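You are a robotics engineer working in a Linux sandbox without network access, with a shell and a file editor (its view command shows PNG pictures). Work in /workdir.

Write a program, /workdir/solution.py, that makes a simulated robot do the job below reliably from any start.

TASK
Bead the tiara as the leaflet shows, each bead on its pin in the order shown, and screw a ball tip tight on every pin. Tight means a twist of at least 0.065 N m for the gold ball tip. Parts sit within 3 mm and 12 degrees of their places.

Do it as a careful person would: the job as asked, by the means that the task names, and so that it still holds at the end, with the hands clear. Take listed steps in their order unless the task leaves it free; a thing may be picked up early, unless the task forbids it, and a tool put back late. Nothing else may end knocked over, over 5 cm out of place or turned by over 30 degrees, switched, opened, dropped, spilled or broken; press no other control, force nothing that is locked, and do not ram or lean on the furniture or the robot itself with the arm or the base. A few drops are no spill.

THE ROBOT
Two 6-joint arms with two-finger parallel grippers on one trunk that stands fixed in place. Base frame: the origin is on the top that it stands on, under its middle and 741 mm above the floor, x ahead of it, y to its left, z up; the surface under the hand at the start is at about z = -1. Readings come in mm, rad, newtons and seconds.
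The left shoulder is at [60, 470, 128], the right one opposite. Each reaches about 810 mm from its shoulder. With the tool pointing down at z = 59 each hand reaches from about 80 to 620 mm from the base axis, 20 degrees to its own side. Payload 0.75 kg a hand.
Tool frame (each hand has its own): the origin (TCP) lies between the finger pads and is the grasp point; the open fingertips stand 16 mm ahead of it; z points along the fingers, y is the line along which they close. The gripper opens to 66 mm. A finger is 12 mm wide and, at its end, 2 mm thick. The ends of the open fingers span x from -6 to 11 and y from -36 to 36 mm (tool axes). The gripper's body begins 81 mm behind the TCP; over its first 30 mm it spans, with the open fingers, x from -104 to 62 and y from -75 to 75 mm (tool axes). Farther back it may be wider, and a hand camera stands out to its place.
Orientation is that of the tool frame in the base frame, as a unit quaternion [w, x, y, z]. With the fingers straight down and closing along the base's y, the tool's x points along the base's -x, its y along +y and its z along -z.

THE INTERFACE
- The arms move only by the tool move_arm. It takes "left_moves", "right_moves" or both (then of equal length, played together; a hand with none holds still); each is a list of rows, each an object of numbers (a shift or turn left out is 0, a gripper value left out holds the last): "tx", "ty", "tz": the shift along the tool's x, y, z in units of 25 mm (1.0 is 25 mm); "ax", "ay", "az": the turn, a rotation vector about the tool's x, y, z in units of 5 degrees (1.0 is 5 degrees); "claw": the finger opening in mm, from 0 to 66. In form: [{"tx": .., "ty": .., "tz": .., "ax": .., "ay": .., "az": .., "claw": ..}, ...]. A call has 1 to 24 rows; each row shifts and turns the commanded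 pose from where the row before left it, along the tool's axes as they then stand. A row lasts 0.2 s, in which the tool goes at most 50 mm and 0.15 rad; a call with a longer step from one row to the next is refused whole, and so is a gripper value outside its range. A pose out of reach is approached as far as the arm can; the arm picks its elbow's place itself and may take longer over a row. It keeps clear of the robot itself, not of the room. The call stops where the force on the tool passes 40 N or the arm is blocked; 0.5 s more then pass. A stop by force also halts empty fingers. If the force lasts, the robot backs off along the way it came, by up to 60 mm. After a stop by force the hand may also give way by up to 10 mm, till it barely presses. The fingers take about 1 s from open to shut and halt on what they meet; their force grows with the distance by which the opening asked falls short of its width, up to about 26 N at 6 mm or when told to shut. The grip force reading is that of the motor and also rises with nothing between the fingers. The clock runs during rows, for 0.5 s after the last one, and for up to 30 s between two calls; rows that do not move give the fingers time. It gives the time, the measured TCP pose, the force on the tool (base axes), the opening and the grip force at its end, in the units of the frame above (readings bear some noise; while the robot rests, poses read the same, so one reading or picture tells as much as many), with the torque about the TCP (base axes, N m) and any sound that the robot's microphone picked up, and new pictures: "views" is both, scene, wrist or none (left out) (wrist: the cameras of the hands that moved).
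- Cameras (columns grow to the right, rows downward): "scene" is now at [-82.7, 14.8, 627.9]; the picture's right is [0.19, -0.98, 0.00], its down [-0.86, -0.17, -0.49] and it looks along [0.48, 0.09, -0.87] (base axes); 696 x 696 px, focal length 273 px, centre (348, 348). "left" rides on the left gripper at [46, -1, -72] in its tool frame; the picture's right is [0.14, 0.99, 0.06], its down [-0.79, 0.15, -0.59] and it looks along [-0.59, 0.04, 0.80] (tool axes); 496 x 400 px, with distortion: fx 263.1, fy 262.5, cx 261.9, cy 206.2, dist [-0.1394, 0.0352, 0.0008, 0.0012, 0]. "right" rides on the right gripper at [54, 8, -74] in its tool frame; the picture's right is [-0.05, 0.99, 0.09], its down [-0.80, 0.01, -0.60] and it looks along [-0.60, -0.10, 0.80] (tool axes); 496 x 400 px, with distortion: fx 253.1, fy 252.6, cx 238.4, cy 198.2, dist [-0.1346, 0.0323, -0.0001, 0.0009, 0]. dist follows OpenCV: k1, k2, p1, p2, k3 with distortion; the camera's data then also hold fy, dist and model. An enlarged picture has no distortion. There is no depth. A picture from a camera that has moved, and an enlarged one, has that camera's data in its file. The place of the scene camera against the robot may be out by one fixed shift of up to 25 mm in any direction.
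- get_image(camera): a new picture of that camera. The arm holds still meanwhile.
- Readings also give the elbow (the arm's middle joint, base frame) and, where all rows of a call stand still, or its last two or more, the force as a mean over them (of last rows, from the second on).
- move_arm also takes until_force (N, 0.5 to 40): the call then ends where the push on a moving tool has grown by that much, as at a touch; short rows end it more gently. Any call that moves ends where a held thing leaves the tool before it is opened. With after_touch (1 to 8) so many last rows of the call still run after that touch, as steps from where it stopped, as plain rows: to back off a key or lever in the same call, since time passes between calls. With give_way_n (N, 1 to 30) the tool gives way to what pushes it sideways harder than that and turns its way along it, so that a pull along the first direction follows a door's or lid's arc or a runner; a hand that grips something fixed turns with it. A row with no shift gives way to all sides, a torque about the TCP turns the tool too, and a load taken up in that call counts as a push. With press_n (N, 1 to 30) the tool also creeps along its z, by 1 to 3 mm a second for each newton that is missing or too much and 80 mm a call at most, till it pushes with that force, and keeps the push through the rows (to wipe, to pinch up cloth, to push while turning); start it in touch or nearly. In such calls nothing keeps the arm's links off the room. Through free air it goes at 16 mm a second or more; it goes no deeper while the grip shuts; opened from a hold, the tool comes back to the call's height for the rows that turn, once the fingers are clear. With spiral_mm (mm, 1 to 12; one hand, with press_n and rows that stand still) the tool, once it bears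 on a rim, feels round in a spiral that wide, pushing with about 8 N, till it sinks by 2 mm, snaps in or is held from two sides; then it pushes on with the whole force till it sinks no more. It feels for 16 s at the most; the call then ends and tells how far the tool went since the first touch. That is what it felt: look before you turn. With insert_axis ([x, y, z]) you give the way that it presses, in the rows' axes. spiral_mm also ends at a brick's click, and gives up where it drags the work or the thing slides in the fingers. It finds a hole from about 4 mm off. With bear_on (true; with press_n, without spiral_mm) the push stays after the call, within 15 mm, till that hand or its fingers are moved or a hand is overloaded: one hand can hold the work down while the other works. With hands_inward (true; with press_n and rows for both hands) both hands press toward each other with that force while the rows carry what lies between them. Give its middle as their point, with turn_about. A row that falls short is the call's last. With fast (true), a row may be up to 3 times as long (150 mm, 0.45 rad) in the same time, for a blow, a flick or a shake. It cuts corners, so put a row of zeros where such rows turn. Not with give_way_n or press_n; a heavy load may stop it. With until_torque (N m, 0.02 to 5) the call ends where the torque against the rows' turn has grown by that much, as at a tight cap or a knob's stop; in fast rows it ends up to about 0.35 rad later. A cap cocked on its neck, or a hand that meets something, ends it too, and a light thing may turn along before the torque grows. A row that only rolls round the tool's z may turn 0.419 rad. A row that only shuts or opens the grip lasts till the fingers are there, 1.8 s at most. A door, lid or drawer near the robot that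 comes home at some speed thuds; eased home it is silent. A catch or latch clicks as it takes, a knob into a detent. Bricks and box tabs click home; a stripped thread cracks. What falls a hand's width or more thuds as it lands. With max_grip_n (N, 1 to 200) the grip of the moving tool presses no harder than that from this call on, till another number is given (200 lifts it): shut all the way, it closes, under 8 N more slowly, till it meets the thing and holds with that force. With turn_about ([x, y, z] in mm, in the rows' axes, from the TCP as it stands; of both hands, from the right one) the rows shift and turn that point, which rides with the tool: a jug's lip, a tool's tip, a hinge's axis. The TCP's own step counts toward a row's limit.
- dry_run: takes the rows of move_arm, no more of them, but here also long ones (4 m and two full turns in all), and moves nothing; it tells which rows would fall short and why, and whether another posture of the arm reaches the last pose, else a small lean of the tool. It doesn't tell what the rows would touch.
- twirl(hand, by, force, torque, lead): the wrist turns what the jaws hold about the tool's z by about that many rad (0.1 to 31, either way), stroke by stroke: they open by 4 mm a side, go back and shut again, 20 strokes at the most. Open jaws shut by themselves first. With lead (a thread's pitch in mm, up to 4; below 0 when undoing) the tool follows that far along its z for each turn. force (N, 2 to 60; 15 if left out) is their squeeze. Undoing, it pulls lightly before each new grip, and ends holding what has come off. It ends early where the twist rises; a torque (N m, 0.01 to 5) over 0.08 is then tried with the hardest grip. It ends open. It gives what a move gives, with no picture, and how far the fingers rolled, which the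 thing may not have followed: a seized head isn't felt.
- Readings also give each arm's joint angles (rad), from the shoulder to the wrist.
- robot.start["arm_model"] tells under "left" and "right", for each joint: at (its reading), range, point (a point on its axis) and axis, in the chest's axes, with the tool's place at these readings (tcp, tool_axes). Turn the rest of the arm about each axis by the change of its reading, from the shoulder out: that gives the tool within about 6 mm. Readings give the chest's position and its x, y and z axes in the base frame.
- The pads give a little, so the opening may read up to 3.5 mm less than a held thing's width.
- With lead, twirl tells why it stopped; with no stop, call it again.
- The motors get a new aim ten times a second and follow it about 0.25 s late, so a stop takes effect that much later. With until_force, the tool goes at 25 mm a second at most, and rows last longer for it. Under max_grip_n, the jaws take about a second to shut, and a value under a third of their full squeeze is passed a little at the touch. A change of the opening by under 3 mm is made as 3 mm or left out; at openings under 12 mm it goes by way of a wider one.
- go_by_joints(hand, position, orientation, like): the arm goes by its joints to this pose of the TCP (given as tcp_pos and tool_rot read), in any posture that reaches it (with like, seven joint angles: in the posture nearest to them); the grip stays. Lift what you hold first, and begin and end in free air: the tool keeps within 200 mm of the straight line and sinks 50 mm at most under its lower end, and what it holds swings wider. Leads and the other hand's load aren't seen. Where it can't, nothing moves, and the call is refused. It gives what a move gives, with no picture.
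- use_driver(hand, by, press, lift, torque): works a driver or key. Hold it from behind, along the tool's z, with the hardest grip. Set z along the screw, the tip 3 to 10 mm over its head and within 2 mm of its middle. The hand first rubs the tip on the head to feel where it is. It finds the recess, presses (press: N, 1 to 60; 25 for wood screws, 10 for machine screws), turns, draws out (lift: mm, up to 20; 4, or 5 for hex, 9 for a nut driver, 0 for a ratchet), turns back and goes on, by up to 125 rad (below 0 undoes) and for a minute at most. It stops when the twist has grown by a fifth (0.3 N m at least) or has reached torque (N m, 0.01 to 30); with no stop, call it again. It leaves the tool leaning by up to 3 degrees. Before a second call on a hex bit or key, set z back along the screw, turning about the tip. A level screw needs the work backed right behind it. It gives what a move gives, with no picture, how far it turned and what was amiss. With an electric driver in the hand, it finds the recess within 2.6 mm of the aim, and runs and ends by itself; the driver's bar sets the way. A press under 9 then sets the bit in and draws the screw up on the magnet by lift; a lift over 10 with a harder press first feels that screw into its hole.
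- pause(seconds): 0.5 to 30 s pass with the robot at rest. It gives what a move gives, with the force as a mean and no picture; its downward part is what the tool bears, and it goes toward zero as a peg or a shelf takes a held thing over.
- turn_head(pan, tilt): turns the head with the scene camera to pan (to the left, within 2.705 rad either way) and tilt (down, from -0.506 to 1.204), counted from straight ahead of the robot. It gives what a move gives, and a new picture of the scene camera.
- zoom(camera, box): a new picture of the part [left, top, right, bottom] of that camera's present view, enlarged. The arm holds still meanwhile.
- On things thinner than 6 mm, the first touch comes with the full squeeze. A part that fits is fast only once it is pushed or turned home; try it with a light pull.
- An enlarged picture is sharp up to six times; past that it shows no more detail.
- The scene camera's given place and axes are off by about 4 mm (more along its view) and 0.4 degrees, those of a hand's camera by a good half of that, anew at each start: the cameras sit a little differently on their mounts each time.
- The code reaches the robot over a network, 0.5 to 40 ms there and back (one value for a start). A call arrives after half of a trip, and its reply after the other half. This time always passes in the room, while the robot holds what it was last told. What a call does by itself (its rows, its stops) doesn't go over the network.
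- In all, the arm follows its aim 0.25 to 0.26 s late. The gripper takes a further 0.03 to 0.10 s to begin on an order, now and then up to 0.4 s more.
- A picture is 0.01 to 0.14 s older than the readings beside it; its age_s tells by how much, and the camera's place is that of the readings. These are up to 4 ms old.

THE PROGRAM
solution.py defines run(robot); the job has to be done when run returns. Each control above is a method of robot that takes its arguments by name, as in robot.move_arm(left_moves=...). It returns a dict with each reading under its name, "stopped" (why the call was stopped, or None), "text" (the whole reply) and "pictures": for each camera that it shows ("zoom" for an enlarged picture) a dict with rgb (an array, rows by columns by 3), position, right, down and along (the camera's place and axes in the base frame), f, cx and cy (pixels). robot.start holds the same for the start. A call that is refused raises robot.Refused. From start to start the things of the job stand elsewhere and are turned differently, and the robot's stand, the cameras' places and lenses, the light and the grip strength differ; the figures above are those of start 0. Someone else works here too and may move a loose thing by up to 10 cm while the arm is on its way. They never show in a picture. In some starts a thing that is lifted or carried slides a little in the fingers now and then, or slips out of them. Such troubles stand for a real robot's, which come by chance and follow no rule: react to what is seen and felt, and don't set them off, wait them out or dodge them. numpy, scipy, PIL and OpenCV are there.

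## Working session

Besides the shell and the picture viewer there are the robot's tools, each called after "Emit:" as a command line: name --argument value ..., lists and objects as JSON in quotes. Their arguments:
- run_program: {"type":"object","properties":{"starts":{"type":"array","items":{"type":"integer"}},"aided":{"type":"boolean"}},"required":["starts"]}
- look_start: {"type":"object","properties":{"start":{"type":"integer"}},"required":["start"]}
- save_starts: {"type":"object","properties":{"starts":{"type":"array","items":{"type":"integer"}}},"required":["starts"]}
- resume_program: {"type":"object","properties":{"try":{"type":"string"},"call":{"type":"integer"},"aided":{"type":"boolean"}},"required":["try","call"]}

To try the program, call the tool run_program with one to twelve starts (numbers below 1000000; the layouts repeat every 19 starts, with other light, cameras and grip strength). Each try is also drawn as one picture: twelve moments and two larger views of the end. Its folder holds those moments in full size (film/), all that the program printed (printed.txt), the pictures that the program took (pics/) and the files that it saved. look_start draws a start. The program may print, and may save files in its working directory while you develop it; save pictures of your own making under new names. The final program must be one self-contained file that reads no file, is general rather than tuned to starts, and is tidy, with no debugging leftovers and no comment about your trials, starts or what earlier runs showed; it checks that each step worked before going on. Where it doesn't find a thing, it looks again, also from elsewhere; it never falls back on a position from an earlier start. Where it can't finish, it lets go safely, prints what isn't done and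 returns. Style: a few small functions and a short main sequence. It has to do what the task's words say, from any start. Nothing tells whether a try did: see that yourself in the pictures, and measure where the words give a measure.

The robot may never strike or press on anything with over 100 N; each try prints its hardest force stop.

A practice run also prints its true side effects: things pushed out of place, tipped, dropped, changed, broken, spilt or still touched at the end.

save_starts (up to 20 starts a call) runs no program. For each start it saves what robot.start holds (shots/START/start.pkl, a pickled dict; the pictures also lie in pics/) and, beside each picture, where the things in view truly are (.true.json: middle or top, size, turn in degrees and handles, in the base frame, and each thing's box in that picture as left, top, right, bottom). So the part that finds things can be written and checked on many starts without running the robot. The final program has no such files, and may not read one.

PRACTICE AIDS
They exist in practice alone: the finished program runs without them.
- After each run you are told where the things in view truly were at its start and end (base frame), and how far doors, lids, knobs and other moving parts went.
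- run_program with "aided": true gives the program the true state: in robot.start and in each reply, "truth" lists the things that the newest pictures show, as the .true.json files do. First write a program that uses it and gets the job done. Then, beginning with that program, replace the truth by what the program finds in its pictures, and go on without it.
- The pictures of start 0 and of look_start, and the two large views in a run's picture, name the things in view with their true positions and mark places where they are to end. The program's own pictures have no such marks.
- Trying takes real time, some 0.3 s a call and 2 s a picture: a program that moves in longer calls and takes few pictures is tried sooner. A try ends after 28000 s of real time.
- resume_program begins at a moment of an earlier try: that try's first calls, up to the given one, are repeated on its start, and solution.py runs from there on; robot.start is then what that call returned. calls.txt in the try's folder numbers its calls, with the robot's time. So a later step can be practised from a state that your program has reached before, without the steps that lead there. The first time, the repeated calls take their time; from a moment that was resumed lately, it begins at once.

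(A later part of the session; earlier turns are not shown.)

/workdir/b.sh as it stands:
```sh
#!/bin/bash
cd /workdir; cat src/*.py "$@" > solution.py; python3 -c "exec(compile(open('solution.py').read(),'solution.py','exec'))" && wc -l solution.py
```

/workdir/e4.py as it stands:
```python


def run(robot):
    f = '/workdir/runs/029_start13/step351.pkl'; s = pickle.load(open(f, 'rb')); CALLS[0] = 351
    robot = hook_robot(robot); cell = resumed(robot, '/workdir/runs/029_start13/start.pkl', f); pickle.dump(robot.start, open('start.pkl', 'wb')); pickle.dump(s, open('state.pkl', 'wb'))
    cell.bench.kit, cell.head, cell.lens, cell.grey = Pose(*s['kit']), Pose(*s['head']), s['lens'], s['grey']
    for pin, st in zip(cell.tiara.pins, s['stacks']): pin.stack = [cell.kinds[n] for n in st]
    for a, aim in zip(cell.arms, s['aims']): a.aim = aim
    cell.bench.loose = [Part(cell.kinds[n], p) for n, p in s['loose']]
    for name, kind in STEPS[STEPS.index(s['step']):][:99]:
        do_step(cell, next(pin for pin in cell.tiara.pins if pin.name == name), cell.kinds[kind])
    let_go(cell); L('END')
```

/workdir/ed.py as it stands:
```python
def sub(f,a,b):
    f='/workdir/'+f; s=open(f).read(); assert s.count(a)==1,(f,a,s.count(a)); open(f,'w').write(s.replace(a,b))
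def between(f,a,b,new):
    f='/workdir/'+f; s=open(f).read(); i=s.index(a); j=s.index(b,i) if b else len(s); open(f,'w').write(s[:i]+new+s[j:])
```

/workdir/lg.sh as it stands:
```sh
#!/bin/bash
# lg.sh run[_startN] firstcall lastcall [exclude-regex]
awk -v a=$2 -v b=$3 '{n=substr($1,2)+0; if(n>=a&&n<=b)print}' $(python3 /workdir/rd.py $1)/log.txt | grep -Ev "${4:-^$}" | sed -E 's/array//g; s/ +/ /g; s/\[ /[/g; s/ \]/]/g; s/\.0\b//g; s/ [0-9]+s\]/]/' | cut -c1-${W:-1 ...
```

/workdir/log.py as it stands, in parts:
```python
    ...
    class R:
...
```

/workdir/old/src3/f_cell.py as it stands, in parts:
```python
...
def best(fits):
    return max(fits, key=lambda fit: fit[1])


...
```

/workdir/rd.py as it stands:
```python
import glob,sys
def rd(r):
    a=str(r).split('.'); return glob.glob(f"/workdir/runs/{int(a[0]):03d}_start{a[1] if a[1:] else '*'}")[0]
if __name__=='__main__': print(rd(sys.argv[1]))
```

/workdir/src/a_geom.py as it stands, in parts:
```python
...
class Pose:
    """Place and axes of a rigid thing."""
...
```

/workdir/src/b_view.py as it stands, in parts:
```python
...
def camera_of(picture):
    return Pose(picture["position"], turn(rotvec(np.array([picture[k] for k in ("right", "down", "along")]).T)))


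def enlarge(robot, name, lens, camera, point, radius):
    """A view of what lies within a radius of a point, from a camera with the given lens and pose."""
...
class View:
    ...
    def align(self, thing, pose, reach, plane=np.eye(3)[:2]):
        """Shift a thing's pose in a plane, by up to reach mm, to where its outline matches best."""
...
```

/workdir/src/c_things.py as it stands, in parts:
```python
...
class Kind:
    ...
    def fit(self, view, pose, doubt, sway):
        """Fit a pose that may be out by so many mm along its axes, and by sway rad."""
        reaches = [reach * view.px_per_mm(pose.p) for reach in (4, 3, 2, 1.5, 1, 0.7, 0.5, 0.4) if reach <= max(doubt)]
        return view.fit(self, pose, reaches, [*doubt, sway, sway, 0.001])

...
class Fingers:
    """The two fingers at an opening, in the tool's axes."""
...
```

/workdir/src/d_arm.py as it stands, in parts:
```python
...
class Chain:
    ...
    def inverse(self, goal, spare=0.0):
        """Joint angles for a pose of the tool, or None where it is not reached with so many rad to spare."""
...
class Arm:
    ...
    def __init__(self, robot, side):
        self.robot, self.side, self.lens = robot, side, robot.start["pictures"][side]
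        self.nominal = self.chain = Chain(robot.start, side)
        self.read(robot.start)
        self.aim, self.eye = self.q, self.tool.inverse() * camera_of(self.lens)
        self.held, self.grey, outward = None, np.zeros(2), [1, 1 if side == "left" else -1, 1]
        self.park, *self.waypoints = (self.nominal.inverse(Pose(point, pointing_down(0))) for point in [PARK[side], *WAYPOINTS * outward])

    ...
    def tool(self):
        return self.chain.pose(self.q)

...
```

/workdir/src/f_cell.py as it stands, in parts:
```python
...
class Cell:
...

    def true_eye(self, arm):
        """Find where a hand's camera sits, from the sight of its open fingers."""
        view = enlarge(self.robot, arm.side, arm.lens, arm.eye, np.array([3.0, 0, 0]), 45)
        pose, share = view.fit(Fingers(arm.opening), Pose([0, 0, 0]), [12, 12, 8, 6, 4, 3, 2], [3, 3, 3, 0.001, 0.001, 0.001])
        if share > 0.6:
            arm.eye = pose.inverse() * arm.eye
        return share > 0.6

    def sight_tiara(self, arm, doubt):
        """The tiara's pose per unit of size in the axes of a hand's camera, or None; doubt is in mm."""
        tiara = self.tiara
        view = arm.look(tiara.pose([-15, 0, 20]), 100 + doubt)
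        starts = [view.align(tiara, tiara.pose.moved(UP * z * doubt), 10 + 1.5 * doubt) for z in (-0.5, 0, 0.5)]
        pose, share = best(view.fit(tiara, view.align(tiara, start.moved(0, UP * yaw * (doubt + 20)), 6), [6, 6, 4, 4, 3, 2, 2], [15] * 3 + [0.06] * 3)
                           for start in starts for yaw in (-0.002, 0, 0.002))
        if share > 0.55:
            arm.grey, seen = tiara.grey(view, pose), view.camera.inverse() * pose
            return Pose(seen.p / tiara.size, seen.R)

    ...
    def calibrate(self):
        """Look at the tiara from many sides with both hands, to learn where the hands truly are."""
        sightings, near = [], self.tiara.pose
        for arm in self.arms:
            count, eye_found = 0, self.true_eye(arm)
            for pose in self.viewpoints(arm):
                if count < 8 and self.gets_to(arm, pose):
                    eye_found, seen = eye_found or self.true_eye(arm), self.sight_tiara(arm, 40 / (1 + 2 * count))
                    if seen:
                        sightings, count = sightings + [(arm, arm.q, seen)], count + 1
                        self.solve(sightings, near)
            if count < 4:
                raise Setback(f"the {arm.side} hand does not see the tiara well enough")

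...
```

```bash
cd /workdir && python3 - <<'E'
from ed import *
between('src/f_cell.py','    def true_eye(','    def sight_tiara','''    def true_eye(self, arm):
        """Find where a hand's camera sits from the sight of its open fingers, unless they have been seen well already."""
        if arm.eye_share < 0.8:
            view, fingers = enlarge(self.robot, arm.side, arm.lens, arm.eye, np.array([3.0, 0, 0]), 45), Fingers(arm.opening)
            starts = [view.align(fingers, Pose(arm.eye.axis * depth), 8, arm.eye.R.T[:2]) for depth in range(-12, 13, 3)]
            pose, share = best(view.fit(fingers, start, [8, 8, 6, 4, 3, 2], [5, 5, 5, 0.001, 0.001, 0.001]) for start in starts)
            if share > arm.eye_share:
                arm.eye, arm.eye_share = pose.inverse() * arm.eye, share

''')
sub('src/f_cell.py','''            count, eye_found = 0, self.true_eye(arm)
''','''            count = 0
            self.true_eye(arm)
''')
sub('src/f_cell.py','''                    eye_found, seen = eye_found or self.true_eye(arm), self.sight''','''                    self.true_eye(arm)
                    seen = self.sight''')
sub('src/d_arm.py','self.aim, self.eye = self.q, self.tool.inverse() * camera_of(self.lens)','self.aim, self.eye, self.eye_share = self.q, self.tool.inverse() * camera_of(self.lens), 0.6')
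E
W=170 ./lg.sh 35.38 712 765 'learn|plan|survey' | head -30;  grep -hE "STEP ball|stroke" runs/035*/log.txt | awk '/STEP/{printf "\n%s %s: ",$7,$8} /stroke.*STOP/{printf "%s%s ",$5,($6=="STOP"?"!":"")}' | paste - - - - -
```

```text
[713 v158] top (([1.8, 1.1, -0.]), 'in tool', ([-1.8, -1.6, 10.3])) 0.75 true[2.5 1.1 0.7] tilt 0 yaw -117
[717 v158] stroke 269/270 drift [-0.2 -1.4 -0.2] w 13 F [0.4, -0.9, 0] T 0.01
[720 v159] top (([2.1, 0.9, -0.]), 'in tool', ([-0.2, -1.3, 10.5])) 0.75 true[2.7 1. 1.3] tilt 0 yaw -23
[723 v159] stroke 269/270 drift [-0.4 -0.5 -0.8] w 13 F [3.4, -3.2, -0.4] T 0.02
[726 v160] top (([0.3, 0.5, -0.]), 'in tool', ([1.4, -0.7, 9.7])) 0.75 true[0.6 1.1 0.9] tilt 0 yaw 69
[728 v160] stroke 269/270 drift [-1.5 -1. -0.] w 13 F [-0.1, -1.6, 0.2] T 0.02
[731 v161] top (([-0.3, 0.8, -0.]), 'in tool', ([0.6, -0.9, 10.2])) 0.69 true[0.3 1.6 0.1] tilt 0 yaw 159
[733 v161] stroke 71/270 STOP drift [0. -1.2 0.4] w 13 F [1.2, -0.3, -1.1] T -0.02
[736 v162] top (([-1.8, -0.6, -0.]), 'in tool', ([-0.3, 1.2, 10.7])) 0.70 true[-1.4 -0.2 0.1] tilt 0 yaw 92
[741 v162] reply: left joints allow a turn about the tool's z of: [4.014, -2.094] | stopped in row 6 (left hand): the held thing left the tool; the commanded pose is now 
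[741 v162] !! ball tip for the left outer pin: the left arm was stopped in row 6 (left hand): the held thing left the tool; the commanded pose is now the measured one
[753 v170] top (([4.6, -1.8, -0.]), 'in tool', ([-3.8, 0.3, 69.7])) 0.87 true[5.4 -0.6 0.1] tilt 0 yaw 91
[755 v171] top (([4.6, -1.7, -0.]), 'in tool', ([1.4, -3.9, 31.6])) 0.80 true[5.4 -0.6 0.1] tilt 0 yaw 91
[759 v172] top (([0.3, 0. , -0.]), 'in tool', ([1.4, -1.1, 7.7])) 0.68 true[0.7 1.1 0.1] tilt 0 yaw 91
[763 v172] stroke 16/270 STOP drift [-0.6 -0.3 0.] w 13.1 F [0.8, -1.5, -0.2] T -0.02
	left inner: 39/60! 41/60! 	right inner: 34/75! 35/75! 	right outer: 42/270! 8/270! 	left outer: 71/270! 16/270! 14/270! 
centre : 76/270! 32/270! 	left inner: 70/75! 35/75! 	right inner: 35/75! 5/75! 	right outer: 6/270! 20/270! 	left outer: 15/270! 8/270! 
centre : 17/270! 16/270! 	left inner: 31/75! 5/75! 	right inner: 64/90! 20/90! 	right outer: 129/270! 8/270! 	left outer: 135/270! 6/270! 
centre : 139/270! 11/270! 	left inner: 73/75! 39/75! 	right inner: 38/75! 31/75! 	right outer: 102/270! 15/270! 	left outer: 89/270! 7/270! 
centre : 104/270! 20/270! 	left inner: 14/75! 7/75! 	right inner: 34/90! 5/90! 	right outer: 192/255! 15/255! 	left outer: 175/255! 6/255! 
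centre : 104/270! 14/270! 				
```

```bash
cd /workdir && ./b.sh dbg.py log.py
```

```text
1596 solution.py
```

Emit:
run_program --starts '[94,43,46,47,48,49,50,52,53,54,74]' --aided true

```text
start 94: the program ran to its end; ended at 1430 s after 960 calls; force stops 0; side effects: none; picture: runs/036_start94/film.png
truly, at the start (base frame, mm): large purple bead middle [313.0, -108.0, 12.0], turned -162.0 degrees; white bead middle [319.0, 8.0, 9.0], turned 166.0 degrees; red bead middle [60.0, -157.0, 0.0], turned -146.0 degrees; long blue bead middle [245.0, 276.0, 9.0], turned -131.0 degrees; red bead middle [106.0, 225.0, 10.0], turned 41.0 degrees; white bead middle [313.0, -24.0, 9.0], turned 17.0 degrees; red bead middle [183.0, 198.0, 10.0], turned -149.0 degrees; white bead middle [76.0, 129.0, -2.0], turned -45.0 degrees; long blue bead middle [147.0, 244.0, 9.0], turned -47.0 degrees; long blue bead middle [172.0, 376.0, -1.0], turned -180.0 degrees; gold ball tip middle [58.0, 88.0, -1.0], turned 88.0 degrees; gold ball tip middle [84.0, -85.0, 0.0], turned 129.0 degrees; gold ball tip middle [247.0, -92.0, 10.0], turned -123.0 degrees; gold ball tip middle [228.0, -49.0, 10.0], turned 29.0 degrees; gold ball tip middle [220.0, -206.0, 10.0], turned -172.0 degrees; tiara band middle [221.0, 54.0, 47.0], turned -89.0 degrees
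truly, at the end (base frame, mm): large purple bead middle [170.0, 58.0, 30.0], turned -118.0 degrees; white bead middle [180.0, 94.0, 42.0], turned 86.0 degrees; red bead middle [182.0, 20.0, 29.0], turned -115.0 degrees; long blue bead middle [170.0, 57.0, 76.0], turned -46.0 degrees; white bead middle [182.0, 21.0, 42.0], turned 6.0 degrees; red bead middle [169.0, 57.0, 59.0], turned -164.0 degrees; white bead middle [169.0, 58.0, 45.0], turned 56.0 degrees; long blue bead middle [209.0, 119.0, 30.0], turned 5.0 degrees; gold ball tip middle [180.0, 94.0, 56.0], turned 168.0 degrees; gold ball tip middle [170.0, 57.0, 92.0], turned 124.0 degrees; gold ball tip middle [209.0, 118.0, 46.0], turned -49.0 degrees; gold ball tip middle [182.0, 21.0, 56.0], turned 4.0 degrees; green bead middle [135.0, 281.0, 10.0], turned -89.0 degrees; yellow bead middle [201.0, -168.0, 9.0], turned -89.0 degrees; tiara band middle [219.0, 58.0, 47.0], turned -88.0 degrees; tiara bead board middle [211.0, 58.0, 4.0], turned -89.0 degrees
[338] blue bead for the centre pin: the blue bead is not seen on the centre pin
[399] blue bead for the centre pin: the blue bead does not go onto the centre pin
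[960] The tiara is finished.

start 43: the program crashed; ended at 1484 s after 872 calls; force stops 0; side effects: bt band tipped; picture: runs/036_start43/film.png
truly, at the start (base frame, mm): large purple bead middle [352.0, -242.0, 16.0], turned -153.0 degrees; white bead middle [170.0, 36.0, 1.0], turned -155.0 degrees; red bead middle [281.0, -195.0, 15.0], turned -60.0 degrees; long blue bead middle [211.0, -92.0, 13.0], turned 152.0 degrees; red bead middle [326.0, 313.0, 15.0], turned -124.0 degrees; white bead middle [203.0, -18.0, 13.0], turned 77.0 degrees; red bead middle [142.0, 145.0, 3.0], turned 24.0 degrees; white bead middle [371.0, 298.0, 13.0], turned 49.0 degrees; long blue bead middle [341.0, -82.0, 13.0], turned -126.0 degrees; long blue bead middle [375.0, 241.0, 13.0], turned 135.0 degrees; gold ball tip middle [237.0, 211.0, 14.0], turned -129.0 degrees; gold ball tip middle [425.0, -216.0, 14.0], turned -105.0 degrees; gold ball tip middle [188.0, -54.0, 2.0], turned -78.0 degrees; gold ball tip middle [181.0, 141.0, 14.0], turned -27.0 degrees; gold ball tip middle [267.0, -62.0, 14.0], turned 150.0 degrees; yellow bead middle [332.0, -205.0, 13.0], turned -83.0 degrees
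truly, at the end (base frame, mm): large purple bead middle [365.0, 86.0, 30.0], turned -116.0 degrees; white bead middle [472.0, 139.0, 2.0], turned -78.0 degrees; red bead middle [437.0, -72.0, 52.0], turned 9.0 degrees; long blue bead middle [434.0, 204.0, 1.0], turned -165.0 degrees; red bead middle [414.0, -150.0, 52.0], turned 174.0 degrees; white bead middle [427.0, -69.0, 40.0], turned -129.0 degrees; white bead middle [405.0, -148.0, 40.0], turned 28.0 degrees; long blue bead middle [468.0, -54.0, 28.0], turned -19.0 degrees; long blue bead middle [429.0, -183.0, 28.0], turned 54.0 degrees; gold ball tip middle [395.0, -145.0, 28.0], turned 87.0 degrees; gold ball tip middle [411.0, -116.0, 14.0], turned -110.0 degrees; gold ball tip middle [457.0, -50.0, 15.0], turned 155.0 degrees; gold ball tip middle [417.0, -180.0, 14.0], turned 65.0 degrees; gold ball tip middle [418.0, -67.0, 28.0], turned 46.0 degrees; tiara band middle [445.0, -117.0, 9.0], turned 74.0 degrees; tiara bead board middle [316.0, 50.0, 7.0], turned -83.0 degrees
[592] ball tip for the left outer pin: the ball tip is held badly for the left outer pin
[646] ball tip for the left outer pin: the ball tip is not seen on the left outer pin
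[700] ball tip for the left outer pin: the left outer pin is not where it was
[735] ball tip for the left outer pin: the ball tip is not where it was seen
[774] ball tip for the left outer pin: the ball tip cannot be brought to the left outer pin
[802] ball tip for the left outer pin: the ball tip is not in the fingers
[841] ball tip for the left outer pin: the ball tip is not in the fingers
[872] ball tip for the left outer pin: the ball tip is not in the fingers
same setback thrice

start 46: the program ran to its end; ended at 1324 s after 868 calls; force stops 0; side effects: none; picture: runs/036_start46/film.png
truly, at the start (base frame, mm): large purple bead middle [404.0, 148.0, 18.0], turned -79.0 degrees; white bead middle [265.0, 270.0, 15.0], turned -173.0 degrees; red bead middle [386.0, 266.0, 17.0], turned -151.0 degrees; long blue bead middle [230.0, -3.0, 16.0], turned -139.0 degrees; red bead middle [363.0, 166.0, 17.0], turned 159.0 degrees; white bead middle [186.0, 286.0, 15.0], turned 15.0 degrees; red bead middle [212.0, -169.0, 17.0], turned 157.0 degrees; white bead middle [389.0, -220.0, 15.0], turned -42.0 degrees; long blue bead middle [203.0, 80.0, 16.0], turned 135.0 degrees; long blue bead middle [156.0, -104.0, 4.0], turned 8.0 degrees; gold ball tip middle [236.0, -105.0, 16.0], turned -169.0 degrees; gold ball tip middle [410.0, -189.0, 16.0], turned -135.0 degrees; gold ball tip middle [186.0, -36.0, 16.0], turned 90.0 degrees; gold ball tip middle [403.0, 92.0, 16.0], turned -174.0 degrees; gold ball tip middle [366.0, 221.0, 16.0], turned -49.0 degrees; yellow bead middle [280.0, -201.0, 15.0], turned -90.0 degrees
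truly, at the end (base frame, mm): large purple bead middle [251.0, 38.0, 37.0], turned -97.0 degrees; white bead middle [251.0, 38.0, 53.0], turned 158.0 degrees; red bead middle [265.0, 75.0, 35.0], turned 58.0 degrees; long blue bead middle [291.0, -26.0, 37.0], turned 118.0 degrees; red bead middle [251.0, 38.0, 67.0], turned 101.0 degrees; white bead middle [265.0, 75.0, 50.0], turned -62.0 degrees; red bead middle [262.0, -1.0, 35.0], turned -162.0 degrees; white bead middle [262.0, -1.0, 50.0], turned -2.0 degrees; long blue bead middle [297.0, 98.0, 37.0], turned -42.0 degrees; long blue bead middle [251.0, 38.0, 84.0], turned 152.0 degrees; gold ball tip middle [262.0, -1.0, 64.0], turned 59.0 degrees; gold ball tip middle [291.0, -27.0, 54.0], turned -160.0 degrees; gold ball tip middle [252.0, 38.0, 102.0], turned 143.0 degrees; gold ball tip middle [297.0, 98.0, 54.0], turned 80.0 degrees; gold ball tip middle [265.0, 75.0, 64.0], turned 57.0 degrees; green bead middle [222.0, 268.0, 17.0], turned -90.0 degrees
[213] blue bead for the right outer pin: the blue bead is held badly for the right outer pin
[868] The tiara is finished.

start 47: the program ran to its end; ended at 1187 s after 787 calls; force stops 0; side effects: none; picture: runs/036_start47/film.png
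truly, at the start (base frame, mm): large purple bead middle [158.0, -33.0, 15.0], turned 158.0 degrees; white bead middle [342.0, 71.0, 12.0], turned -37.0 degrees; red bead middle [344.0, -186.0, 13.0], turned -175.0 degrees; long blue bead middle [144.0, -167.0, 12.0], turned 173.0 degrees; red bead middle [275.0, 46.0, 13.0], turned -91.0 degrees; white bead middle [365.0, -122.0, 12.0], turned 41.0 degrees; red bead middle [273.0, -321.0, 13.0], turned -84.0 degrees; white bead middle [308.0, 37.0, 12.0], turned -63.0 degrees; long blue bead middle [336.0, -307.0, 12.0], turned 124.0 degrees; long blue bead middle [395.0, 81.0, 12.0], turned -154.0 degrees; gold ball tip middle [280.0, -163.0, 13.0], turned 28.0 degrees; gold ball tip middle [298.0, -261.0, 13.0], turned -137.0 degrees; gold ball tip middle [197.0, -37.0, 13.0], turned 10.0 degrees; gold ball tip middle [319.0, 88.0, 13.0], turned -127.0 degrees; gold ball tip middle [136.0, 143.0, 2.0], turned -62.0 degrees; tiara band middle [278.0, -67.0, 52.0], turned -93.0 degrees
truly, at the end (base frame, mm): large purple bead middle [223.0, -63.0, 34.0], turned -140.0 degrees; white bead middle [236.0, -24.0, 48.0], turned -138.0 degrees; red bead middle [223.0, -63.0, 66.0], turned -122.0 degrees; long blue bead middle [223.0, -63.0, 84.0], turned 180.0 degrees; red bead middle [236.0, -24.0, 33.0], turned -178.0 degrees; white bead middle [234.0, -102.0, 48.0], turned 163.0 degrees; red bead middle [234.0, -102.0, 33.0], turned 56.0 degrees; white bead middle [223.0, -62.0, 51.0], turned -11.0 degrees; long blue bead middle [266.0, -128.0, 34.0], turned -52.0 degrees; long blue bead middle [268.0, 1.0, 34.0], turned 86.0 degrees; gold ball tip middle [266.0, -128.0, 52.0], turned -94.0 degrees; gold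 ball tip middle [234.0, -102.0, 62.0], turned 119.0 degrees; gold ball tip middle [223.0, -63.0, 101.0], turned -46.0 degrees; gold ball tip middle [236.0, -24.0, 62.0], turned 41.0 degrees; gold ball tip middle [268.0, 1.0, 52.0], turned 161.0 degrees; yellow bead middle [239.0, -304.0, 12.0], turned -93.0 degrees
[98] blue bead for the left outer pin: the blue bead is not seen on the left outer pin
[787] The tiara is finished.

start 48: the program ran to its end; ended at 1226 s after 808 calls; force stops 0; side effects: none; picture: runs/036_start48/film.png
truly, at the start (base frame, mm): large purple bead middle [412.0, -115.0, 10.0], turned 171.0 degrees; white bead middle [83.0, 73.0, -3.0], turned -150.0 degrees; red bead middle [323.0, -276.0, -2.0], turned -173.0 degrees; long blue bead middle [251.0, 100.0, 7.0], turned -5.0 degrees; red bead middle [280.0, -247.0, 8.0], turned 80.0 degrees; white bead middle [391.0, 121.0, 7.0], turned 101.0 degrees; red bead middle [418.0, -212.0, 8.0], turned -111.0 degrees; white bead middle [187.0, -25.0, 7.0], turned 130.0 degrees; long blue bead middle [353.0, -133.0, 7.0], turned 160.0 degrees; long blue bead middle [381.0, 213.0, 7.0], turned -41.0 degrees; gold ball tip middle [246.0, 293.0, -2.0], turned -33.0 degrees; gold ball tip middle [411.0, -67.0, 8.0], turned 84.0 degrees; gold ball tip middle [207.0, -43.0, 8.0], turned -37.0 degrees; gold ball tip middle [207.0, 82.0, 8.0], turned 107.0 degrees; gold ball tip middle [311.0, 305.0, -2.0], turned 78.0 degrees; yellow bead middle [304.0, -221.0, 7.0], turned -84.0 degrees
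truly, at the end (base frame, mm): large purple bead middle [252.0, -2.0, 28.0], turned -175.0 degrees; white bead middle [252.0, -2.0, 43.0], turned -108.0 degrees; red bead middle [266.0, -37.0, 27.0], turned -149.0 degrees; long blue bead middle [289.0, 61.0, 28.0], turned 138.0 degrees; red bead middle [252.0, -2.0, 57.0], turned 113.0 degrees; white bead middle [262.0, 35.0, 40.0], turned 37.0 degrees; red bead middle [262.0, 35.0, 27.0], turned 104.0 degrees; white bead middle [266.0, -37.0, 40.0], turned 95.0 degrees; long blue bead middle [252.0, -2.0, 74.0], turned -52.0 degrees; long blue bead middle [296.0, -59.0, 28.0], turned 10.0 degrees; gold ball tip middle [261.0, 35.0, 54.0], turned 13.0 degrees; gold ball tip middle [252.0, -2.0, 90.0], turned -116.0 degrees; gold ball tip middle [266.0, -37.0, 54.0], turned 101.0 degrees; gold ball tip middle [297.0, -59.0, 44.0], turned -27.0 degrees; gold ball tip middle [289.0, 61.0, 44.0], turned -112.0 degrees; green bead middle [202.0, 217.0, 8.0], turned -85.0 degrees
[87] blue bead for the left outer pin: the blue bead is held badly for the left outer pin
[213] blue bead for the right outer pin: the blue bead is not seen on the right outer pin
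[808] The tiara is finished.

start 49: the program ran to its end; ended at 1372 s after 906 calls; force stops 0; side effects: none; picture: runs/036_start49/film.png
truly, at the start (base frame, mm): large purple bead middle [195.0, 159.0, 17.0], turned -164.0 degrees; white bead middle [98.0, 52.0, 3.0], turned 34.0 degrees; red bead middle [110.0, 123.0, 5.0], turned 111.0 degrees; long blue bead middle [157.0, 66.0, 14.0], turned -68.0 degrees; red bead middle [94.0, -146.0, 4.0], turned -42.0 degrees; white bead middle [340.0, 95.0, 14.0], turned 150.0 degrees; red bead middle [209.0, -292.0, 4.0], turned 167.0 degrees; white bead middle [223.0, 207.0, 14.0], turned -167.0 degrees; long blue bead middle [117.0, -96.0, 3.0], turned -50.0 degrees; long blue bead middle [100.0, 140.0, 3.0], turned -172.0 degrees; gold ball tip middle [288.0, 188.0, 15.0], turned -59.0 degrees; gold ball tip middle [207.0, -221.0, 15.0], turned 100.0 degrees; gold ball tip middle [109.0, -235.0, 4.0], turned -75.0 degrees; yellow bead middle [251.0, -222.0, 14.0], turned -88.0 degrees; tiara band middle [266.0, 9.0, 52.0], turned -88.0 degrees; green bead middle [176.0, 237.0, 15.0], turned -88.0 degrees
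truly, at the end (base frame, mm): large purple bead middle [209.0, 8.0, 35.0], turned 68.0 degrees; white bead middle [221.0, -29.0, 48.0], turned -54.0 degrees; long blue bead middle [209.0, 7.0, 82.0], turned 110.0 degrees; red bead middle [210.0, 8.0, 65.0], turned -50.0 degrees; white bead middle [210.0, 7.0, 51.0], turned 177.0 degrees; red bead middle [220.0, -30.0, 34.0], turned -168.0 degrees; white bead middle [222.0, 45.0, 48.0], turned 143.0 degrees; gold ball tip middle [222.0, 45.0, 62.0], turned 54.0 degrees; gold ball tip middle [221.0, -30.0, 62.0], turned 25.0 degrees; gold ball tip middle [210.0, 8.0, 99.0], turned 45.0 degrees; gold ball tip middle [252.0, 69.0, 52.0], turned 115.0 degrees; green bead middle [172.0, 234.0, 15.0], turned -88.0 degrees; yellow bead middle [245.0, -225.0, 14.0], turned -88.0 degrees; tiara band middle [260.0, 7.0, 52.0], turned -91.0 degrees; tiara bead board middle [252.0, 6.0, 8.0], turned -88.0 degrees
[906] The tiara is finished.

start 50: the program ran to its end; ended at 1230 s after 807 calls; force stops 0; side effects: none; picture: runs/036_start50/film.png
truly, at the start (base frame, mm): large purple bead middle [219.0, -119.0, 12.0], turned 79.0 degrees; white bead middle [348.0, -97.0, 9.0], turned 161.0 degrees; red bead middle [363.0, -11.0, 10.0], turned -112.0 degrees; long blue bead middle [195.0, -141.0, 9.0], turned -115.0 degrees; red bead middle [269.0, 293.0, 10.0], turned -169.0 degrees; white bead middle [201.0, 106.0, 9.0], turned 138.0 degrees; red bead middle [386.0, 205.0, 10.0], turned -98.0 degrees; white bead middle [177.0, 4.0, 9.0], turned 108.0 degrees; long blue bead middle [34.0, -120.0, -1.0], turned -156.0 degrees; long blue bead middle [363.0, 277.0, 9.0], turned 7.0 degrees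; gold ball tip middle [363.0, 144.0, 10.0], turned 52.0 degrees; gold ball tip middle [130.0, -73.0, -1.0], turned -114.0 degrees; gold ball tip middle [122.0, 209.0, 0.0], turned 99.0 degrees; gold ball tip middle [138.0, 40.0, 0.0], turned -20.0 degrees; gold ball tip middle [395.0, 168.0, 0.0], turned -38.0 degrees; tiara band middle [285.0, 45.0, 46.0], turned -89.0 degrees
truly, at the end (base frame, mm): large purple bead middle [235.0, 44.0, 29.0], turned 129.0 degrees; white bead middle [245.0, 9.0, 42.0], turned -145.0 degrees; red bead middle [245.0, 9.0, 28.0], turned -143.0 degrees; long blue bead middle [272.0, -15.0, 29.0], turned -81.0 degrees; red bead middle [247.0, 80.0, 28.0], turned -177.0 degrees; white bead middle [235.0, 44.0, 44.0], turned 81.0 degrees; red bead middle [235.0, 44.0, 58.0], turned -105.0 degrees; white bead middle [247.0, 80.0, 42.0], turned 138.0 degrees; long blue bead middle [235.0, 44.0, 74.0], turned 47.0 degrees; long blue bead middle [275.0, 102.0, 29.0], turned 17.0 degrees; gold ball tip middle [234.0, 44.0, 90.0], turned 102.0 degrees; gold ball tip middle [244.0, 8.0, 55.0], turned 159.0 degrees; gold ball tip middle [246.0, 80.0, 55.0], turned 13.0 degrees; gold ball tip middle [272.0, -16.0, 46.0], turned 53.0 degrees; gold ball tip middle [276.0, 102.0, 46.0], turned 115.0 degrees; green bead middle [202.0, 261.0, 10.0], turned -89.0 degrees
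[807] The tiara is finished.

start 52: the program ran to its end; ended at 1317 s after 774 calls; force stops 0; side effects: none; picture: runs/036_start52/film.png
truly, at the start (base frame, mm): large purple bead middle [207.0, -60.0, 12.0], turned -32.0 degrees; white bead middle [146.0, 61.0, -3.0], turned 140.0 degrees; red bead middle [151.0, -217.0, -1.0], turned 160.0 degrees; long blue bead middle [304.0, 46.0, 9.0], turned -90.0 degrees; red bead middle [309.0, -185.0, 10.0], turned 8.0 degrees; white bead middle [148.0, -170.0, -3.0], turned -5.0 degrees; red bead middle [258.0, -252.0, 10.0], turned -79.0 degrees; white bead middle [233.0, -357.0, 9.0], turned -96.0 degrees; long blue bead middle [259.0, 18.0, 9.0], turned -117.0 degrees; long blue bead middle [166.0, -49.0, 9.0], turned 121.0 degrees; gold ball tip middle [262.0, -208.0, 10.0], turned -180.0 degrees; gold ball tip middle [127.0, -255.0, -2.0], turned 158.0 degrees; gold ball tip middle [427.0, 168.0, -3.0], turned 86.0 degrees; gold ball tip middle [399.0, 82.0, 10.0], turned 112.0 degrees; gold ball tip middle [186.0, 200.0, 10.0], turned -5.0 degrees; yellow bead middle [280.0, -316.0, 9.0], turned -89.0 degrees
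truly, at the end (base frame, mm): large purple bead middle [243.0, -72.0, 32.0], turned 59.0 degrees; white bead middle [253.0, -31.0, 46.0], turned -144.0 degrees; red bead middle [244.0, -72.0, 64.0], turned 68.0 degrees; long blue bead middle [284.0, -2.0, 32.0], turned 125.0 degrees; red bead middle [254.0, -31.0, 30.0], turned -49.0 degrees; white bead middle [244.0, -73.0, 49.0], turned -97.0 degrees; red bead middle [259.0, -111.0, 30.0], turned 45.0 degrees; white bead middle [259.0, -111.0, 46.0], turned -64.0 degrees; long blue bead middle [244.0, -72.0, 82.0], turned 23.0 degrees; long blue bead middle [292.0, -136.0, 32.0], turned 71.0 degrees; gold ball tip middle [258.0, -111.0, 61.0], turned -23.0 degrees; gold ball tip middle [293.0, -135.0, 50.0], turned 15.0 degrees; gold ball tip middle [284.0, -3.0, 50.0], turned 1.0 degrees; gold ball tip middle [244.0, -72.0, 101.0], turned -118.0 degrees; gold ball tip middle [253.0, -31.0, 61.0], turned 37.0 degrees; yellow bead middle [279.0, -317.0, 9.0], turned -89.0 degrees
[595] ball tip for the left outer pin: the ball tip is not where it was seen
[774] The tiara is finished.

start 53: the program ran to its end; ended at 1110 s after 696 calls; force stops 0; side effects: none; picture: runs/036_start53/film.png
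truly, at the start (base frame, mm): large purple bead middle [300.0, 117.0, 12.0], turned -117.0 degrees; white bead middle [379.0, -61.0, 9.0], turned -101.0 degrees; red bead middle [221.0, -8.0, 11.0], turned -170.0 degrees; long blue bead middle [152.0, 102.0, -2.0], turned -140.0 degrees; red bead middle [179.0, -196.0, -1.0], turned 73.0 degrees; white bead middle [173.0, -118.0, -2.0], turned 65.0 degrees; red bead middle [198.0, 176.0, 11.0], turned 128.0 degrees; white bead middle [413.0, 143.0, 9.0], turned 153.0 degrees; long blue bead middle [146.0, 132.0, -2.0], turned 16.0 degrees; long blue bead middle [231.0, 89.0, 10.0], turned 13.0 degrees; gold ball tip middle [398.0, -130.0, 10.0], turned 7.0 degrees; gold ball tip middle [180.0, -51.0, -1.0], turned 32.0 degrees; gold ball tip middle [420.0, 97.0, 10.0], turned 176.0 degrees; gold ball tip middle [291.0, -261.0, 10.0], turned -122.0 degrees; gold ball tip middle [402.0, -174.0, 10.0], turned 87.0 degrees; tiara band middle [320.0, 20.0, 50.0], turned -86.0 degrees
truly, at the end (base frame, mm): large purple bead middle [267.0, 20.0, 32.0], turned -142.0 degrees; white bead middle [267.0, 20.0, 48.0], turned -126.0 degrees; red bead middle [267.0, 20.0, 63.0], turned -108.0 degrees; long blue bead middle [267.0, 20.0, 81.0], turned -172.0 degrees; red bead middle [280.0, -19.0, 30.0], turned 179.0 degrees; white bead middle [280.0, -19.0, 45.0], turned 91.0 degrees; red bead middle [279.0, 60.0, 30.0], turned 137.0 degrees; white bead middle [279.0, 59.0, 45.0], turned 117.0 degrees; long blue bead middle [309.0, 85.0, 32.0], turned -100.0 degrees; long blue bead middle [311.0, -45.0, 32.0], turned 16.0 degrees; gold ball tip middle [267.0, 20.0, 99.0], turned -92.0 degrees; gold ball tip middle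 [309.0, 86.0, 49.0], turned -155.0 degrees; gold ball tip middle [278.0, 59.0, 60.0], turned -158.0 degrees; gold ball tip middle [280.0, -19.0, 60.0], turned 54.0 degrees; gold ball tip middle [312.0, -44.0, 49.0], turned -72.0 degrees; green bead middle [219.0, 255.0, 11.0], turned -86.0 degrees
[696] The tiara is finished.

start 54: the program ran to its end; ended at 1287 s after 830 calls; force stops 0; side effects: none; picture: runs/036_start54/film.png
truly, at the start (base frame, mm): large purple bead middle [144.0, 102.0, 7.0], turned -9.0 degrees; white bead middle [375.0, -273.0, 15.0], turned 119.0 degrees; red bead middle [383.0, 121.0, 16.0], turned -57.0 degrees; long blue bead middle [400.0, 215.0, 15.0], turned -175.0 degrees; red bead middle [205.0, -283.0, 16.0], turned -116.0 degrees; white bead middle [412.0, 165.0, 15.0], turned 161.0 degrees; red bead middle [152.0, -157.0, 6.0], turned 51.0 degrees; white bead middle [389.0, -183.0, 15.0], turned 85.0 degrees; long blue bead middle [404.0, -93.0, 15.0], turned -177.0 degrees; long blue bead middle [206.0, -116.0, 15.0], turned 106.0 degrees; gold ball tip middle [270.0, 207.0, 16.0], turned -50.0 degrees; gold ball tip middle [316.0, -252.0, 16.0], turned 104.0 degrees; gold ball tip middle [195.0, -193.0, 16.0], turned -75.0 degrees; tiara band middle [305.0, -33.0, 53.0], turned -90.0 degrees; tiara bead board middle [297.0, -33.0, 10.0], turned -90.0 degrees; green bead middle [224.0, 194.0, 16.0], turned -90.0 degrees
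truly, at the end (base frame, mm): large purple bead middle [253.0, -33.0, 36.0], turned -106.0 degrees; white bead middle [264.0, -71.0, 49.0], turned -139.0 degrees; red bead middle [264.0, 3.0, 35.0], turned -135.0 degrees; long blue bead middle [294.0, 27.0, 36.0], turned 62.0 degrees; red bead middle [264.0, -71.0, 35.0], turned -55.0 degrees; white bead middle [264.0, 3.0, 49.0], turned 115.0 degrees; red bead middle [253.0, -33.0, 66.0], turned -16.0 degrees; white bead middle [253.0, -33.0, 52.0], turned 110.0 degrees; long blue bead middle [294.0, -95.0, 36.0], turned 143.0 degrees; long blue bead middle [253.0, -33.0, 83.0], turned 24.0 degrees; gold ball tip middle [253.0, -33.0, 99.0], turned 15.0 degrees; gold ball tip middle [294.0, 27.0, 53.0], turned -25.0 degrees; gold ball tip middle [264.0, 3.0, 62.0], turned 121.0 degrees; gold ball tip middle [264.0, -70.0, 62.0], turned 55.0 degrees; gold ball tip middle [294.0, -94.0, 53.0], turned -27.0 degrees; green bead middle [222.0, 193.0, 16.0], turned -90.0 degrees
[178] blue bead for the right outer pin: the blue bead is held badly for the right outer pin
[236] blue bead for the right outer pin: the blue bead is not seen on the right outer pin
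[260] blue bead for the right outer pin: there is no free way for the right arm
[830] The tiara is finished.

start 74: the program ran to its end; ended at 1166 s after 767 calls; force stops 0; side effects: none; picture: runs/036_start74/film.png
truly, at the start (base frame, mm): large purple bead middle [237.0, -307.0, 18.0], turned 19.0 degrees; white bead middle [212.0, 197.0, 14.0], turned -161.0 degrees; red bead middle [285.0, 76.0, 16.0], turned 153.0 degrees; long blue bead middle [405.0, -101.0, 15.0], turned -168.0 degrees; red bead middle [395.0, 240.0, 16.0], turned -55.0 degrees; white bead middle [197.0, -88.0, 14.0], turned 36.0 degrees; red bead middle [378.0, 81.0, 16.0], turned 176.0 degrees; white bead middle [451.0, 209.0, 14.0], turned -172.0 degrees; long blue bead middle [240.0, -38.0, 15.0], turned -141.0 degrees; long blue bead middle [368.0, 196.0, 15.0], turned 122.0 degrees; gold ball tip middle [188.0, 50.0, 16.0], turned -121.0 degrees; gold ball tip middle [352.0, 127.0, 16.0], turned 23.0 degrees; gold ball tip middle [314.0, 245.0, 16.0], turned 93.0 degrees; gold ball tip middle [245.0, -114.0, 16.0], turned -5.0 degrees; gold ball tip middle [283.0, 267.0, 16.0], turned 81.0 degrees; tiara band middle [318.0, -32.0, 57.0], turned -95.0 degrees
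truly, at the end (base frame, mm): large purple bead middle [262.0, -25.0, 38.0], turned 52.0 degrees; white bead middle [263.0, -25.0, 55.0], turned -131.0 degrees; red bead middle [270.0, -68.0, 36.0], turned 151.0 degrees; long blue bead middle [300.0, -99.0, 38.0], turned -35.0 degrees; red bead middle [280.0, 15.0, 36.0], turned 138.0 degrees; white bead middle [270.0, -68.0, 52.0], turned 139.0 degrees; red bead middle [263.0, -25.0, 71.0], turned 141.0 degrees; white bead middle [279.0, 15.0, 52.0], turned 126.0 degrees; long blue bead middle [263.0, -25.0, 90.0], turned -94.0 degrees; long blue bead middle [316.0, 38.0, 38.0], turned 38.0 degrees; gold ball tip middle [300.0, -98.0, 57.0], turned -11.0 degrees; gold ball tip middle [262.0, -25.0, 108.0], turned -157.0 degrees; gold ball tip middle [279.0, 14.0, 67.0], turned 116.0 degrees; gold ball tip middle [270.0, -67.0, 67.0], turned -173.0 degrees; gold ball tip middle [316.0, 38.0, 57.0], turned 177.0 degrees; yellow bead middle [272.0, -284.0, 14.0], turned -95.0 degrees
[767] The tiara is finished.
```

```bash
cd /workdir && ls && wc -l src/*.py && ls runs | tail -15 && cat lg.sh && cat res.sh && cat b.sh
```

```text
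b.sh
cal.py
col.py
data.py
dbg.py
dev.py
e3.py
e4.py
ed.py
eye.py
lg.sh
log.py
mont.py
old
pe.py
pics
pt.py
pv.py
pz.py
rd.py
res.sh
rp.py
runs
s1.txt
s2.txt
shots
sim.py
sim2.py
sim3.py
solution.py
src
start0
sv.py
t1.py
t2.py
truths.txt
   94 src/a_geom.py
  134 src/b_view.py
  248 src/c_things.py
  173 src/d_arm.py
  122 src/e_bench.py
  186 src/f_cell.py
  196 src/g_pick.py
  243 src/h_mount.py
   67 src/i_main.py
 1463 total
035_start41
035_start42
035_start44
035_start75
036_start43
036_start46
036_start47
036_start48
036_start49
036_start50
036_start52
036_start53
036_start54
036_start74
036_start94
#!/bin/bash
# lg.sh run[_startN] firstcall lastcall [exclude-regex]
awk -v a=$2 -v b=$3 '{n=substr($1,2)+0; if(n>=a&&n<=b)print}' $(python3 /workdir/rd.py $1)/log.txt | grep -Ev "${4:-^$}" | sed -E 's/array//g; s/ +/ /g; s/\[ /[/g; s/ \]/]/g; s/\.0\b//g; s/ [0-9]+s\]/]/' | cut -c1-${W:-150}
#!/bin/bash
# res.sh run call [nsteps]: build a solution that goes on from a step's beginning
d=$(python3 /workdir/rd.py $1)
cat > /workdir/e4.py <<X


def run(robot):
    f = '$d/step$2.pkl'; s = pickle.load(open(f, 'rb')); CALLS[0] = $2
    robot = hook_robot(robot); cell = resumed(robot, '$d/start.pkl', f); pickle.dump(robot.start, open('start.pkl', 'wb')); pickle.dump(s, open('state.pkl', 'wb'))
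    cell.bench.kit, cell.head, cell.lens, cell.grey = Pose(*s['kit']), Pose(*s['head']), s['lens'], s['grey']
    cell.bench.home = cell.bench.kit
    for pin, st in zip(cell.tiara.pins, s['stacks']): pin.stack = [cell.kinds[n] for n in st]
    for a, aim in zip(cell.arms, s['aims']): a.aim = aim
    cell.bench.loose = [Part(cell.kinds[n], p) for n, p in s['loose']]
    for name, kind in STEPS[STEPS.index(s['step']):][:${3:-99}]:
        do_step(cell, next(pin for pin in cell.tiara.pins if pin.name == name), cell.kinds[kind])
    let_go(cell); L('END')
X
/workdir/b.sh dbg.py log.py e4.py
#!/bin/bash
cd /workdir; cat src/*.py "$@" > solution.py; python3 -c "exec(compile(open('solution.py').read(),'solution.py','exec'))" && wc -l solution.py
```

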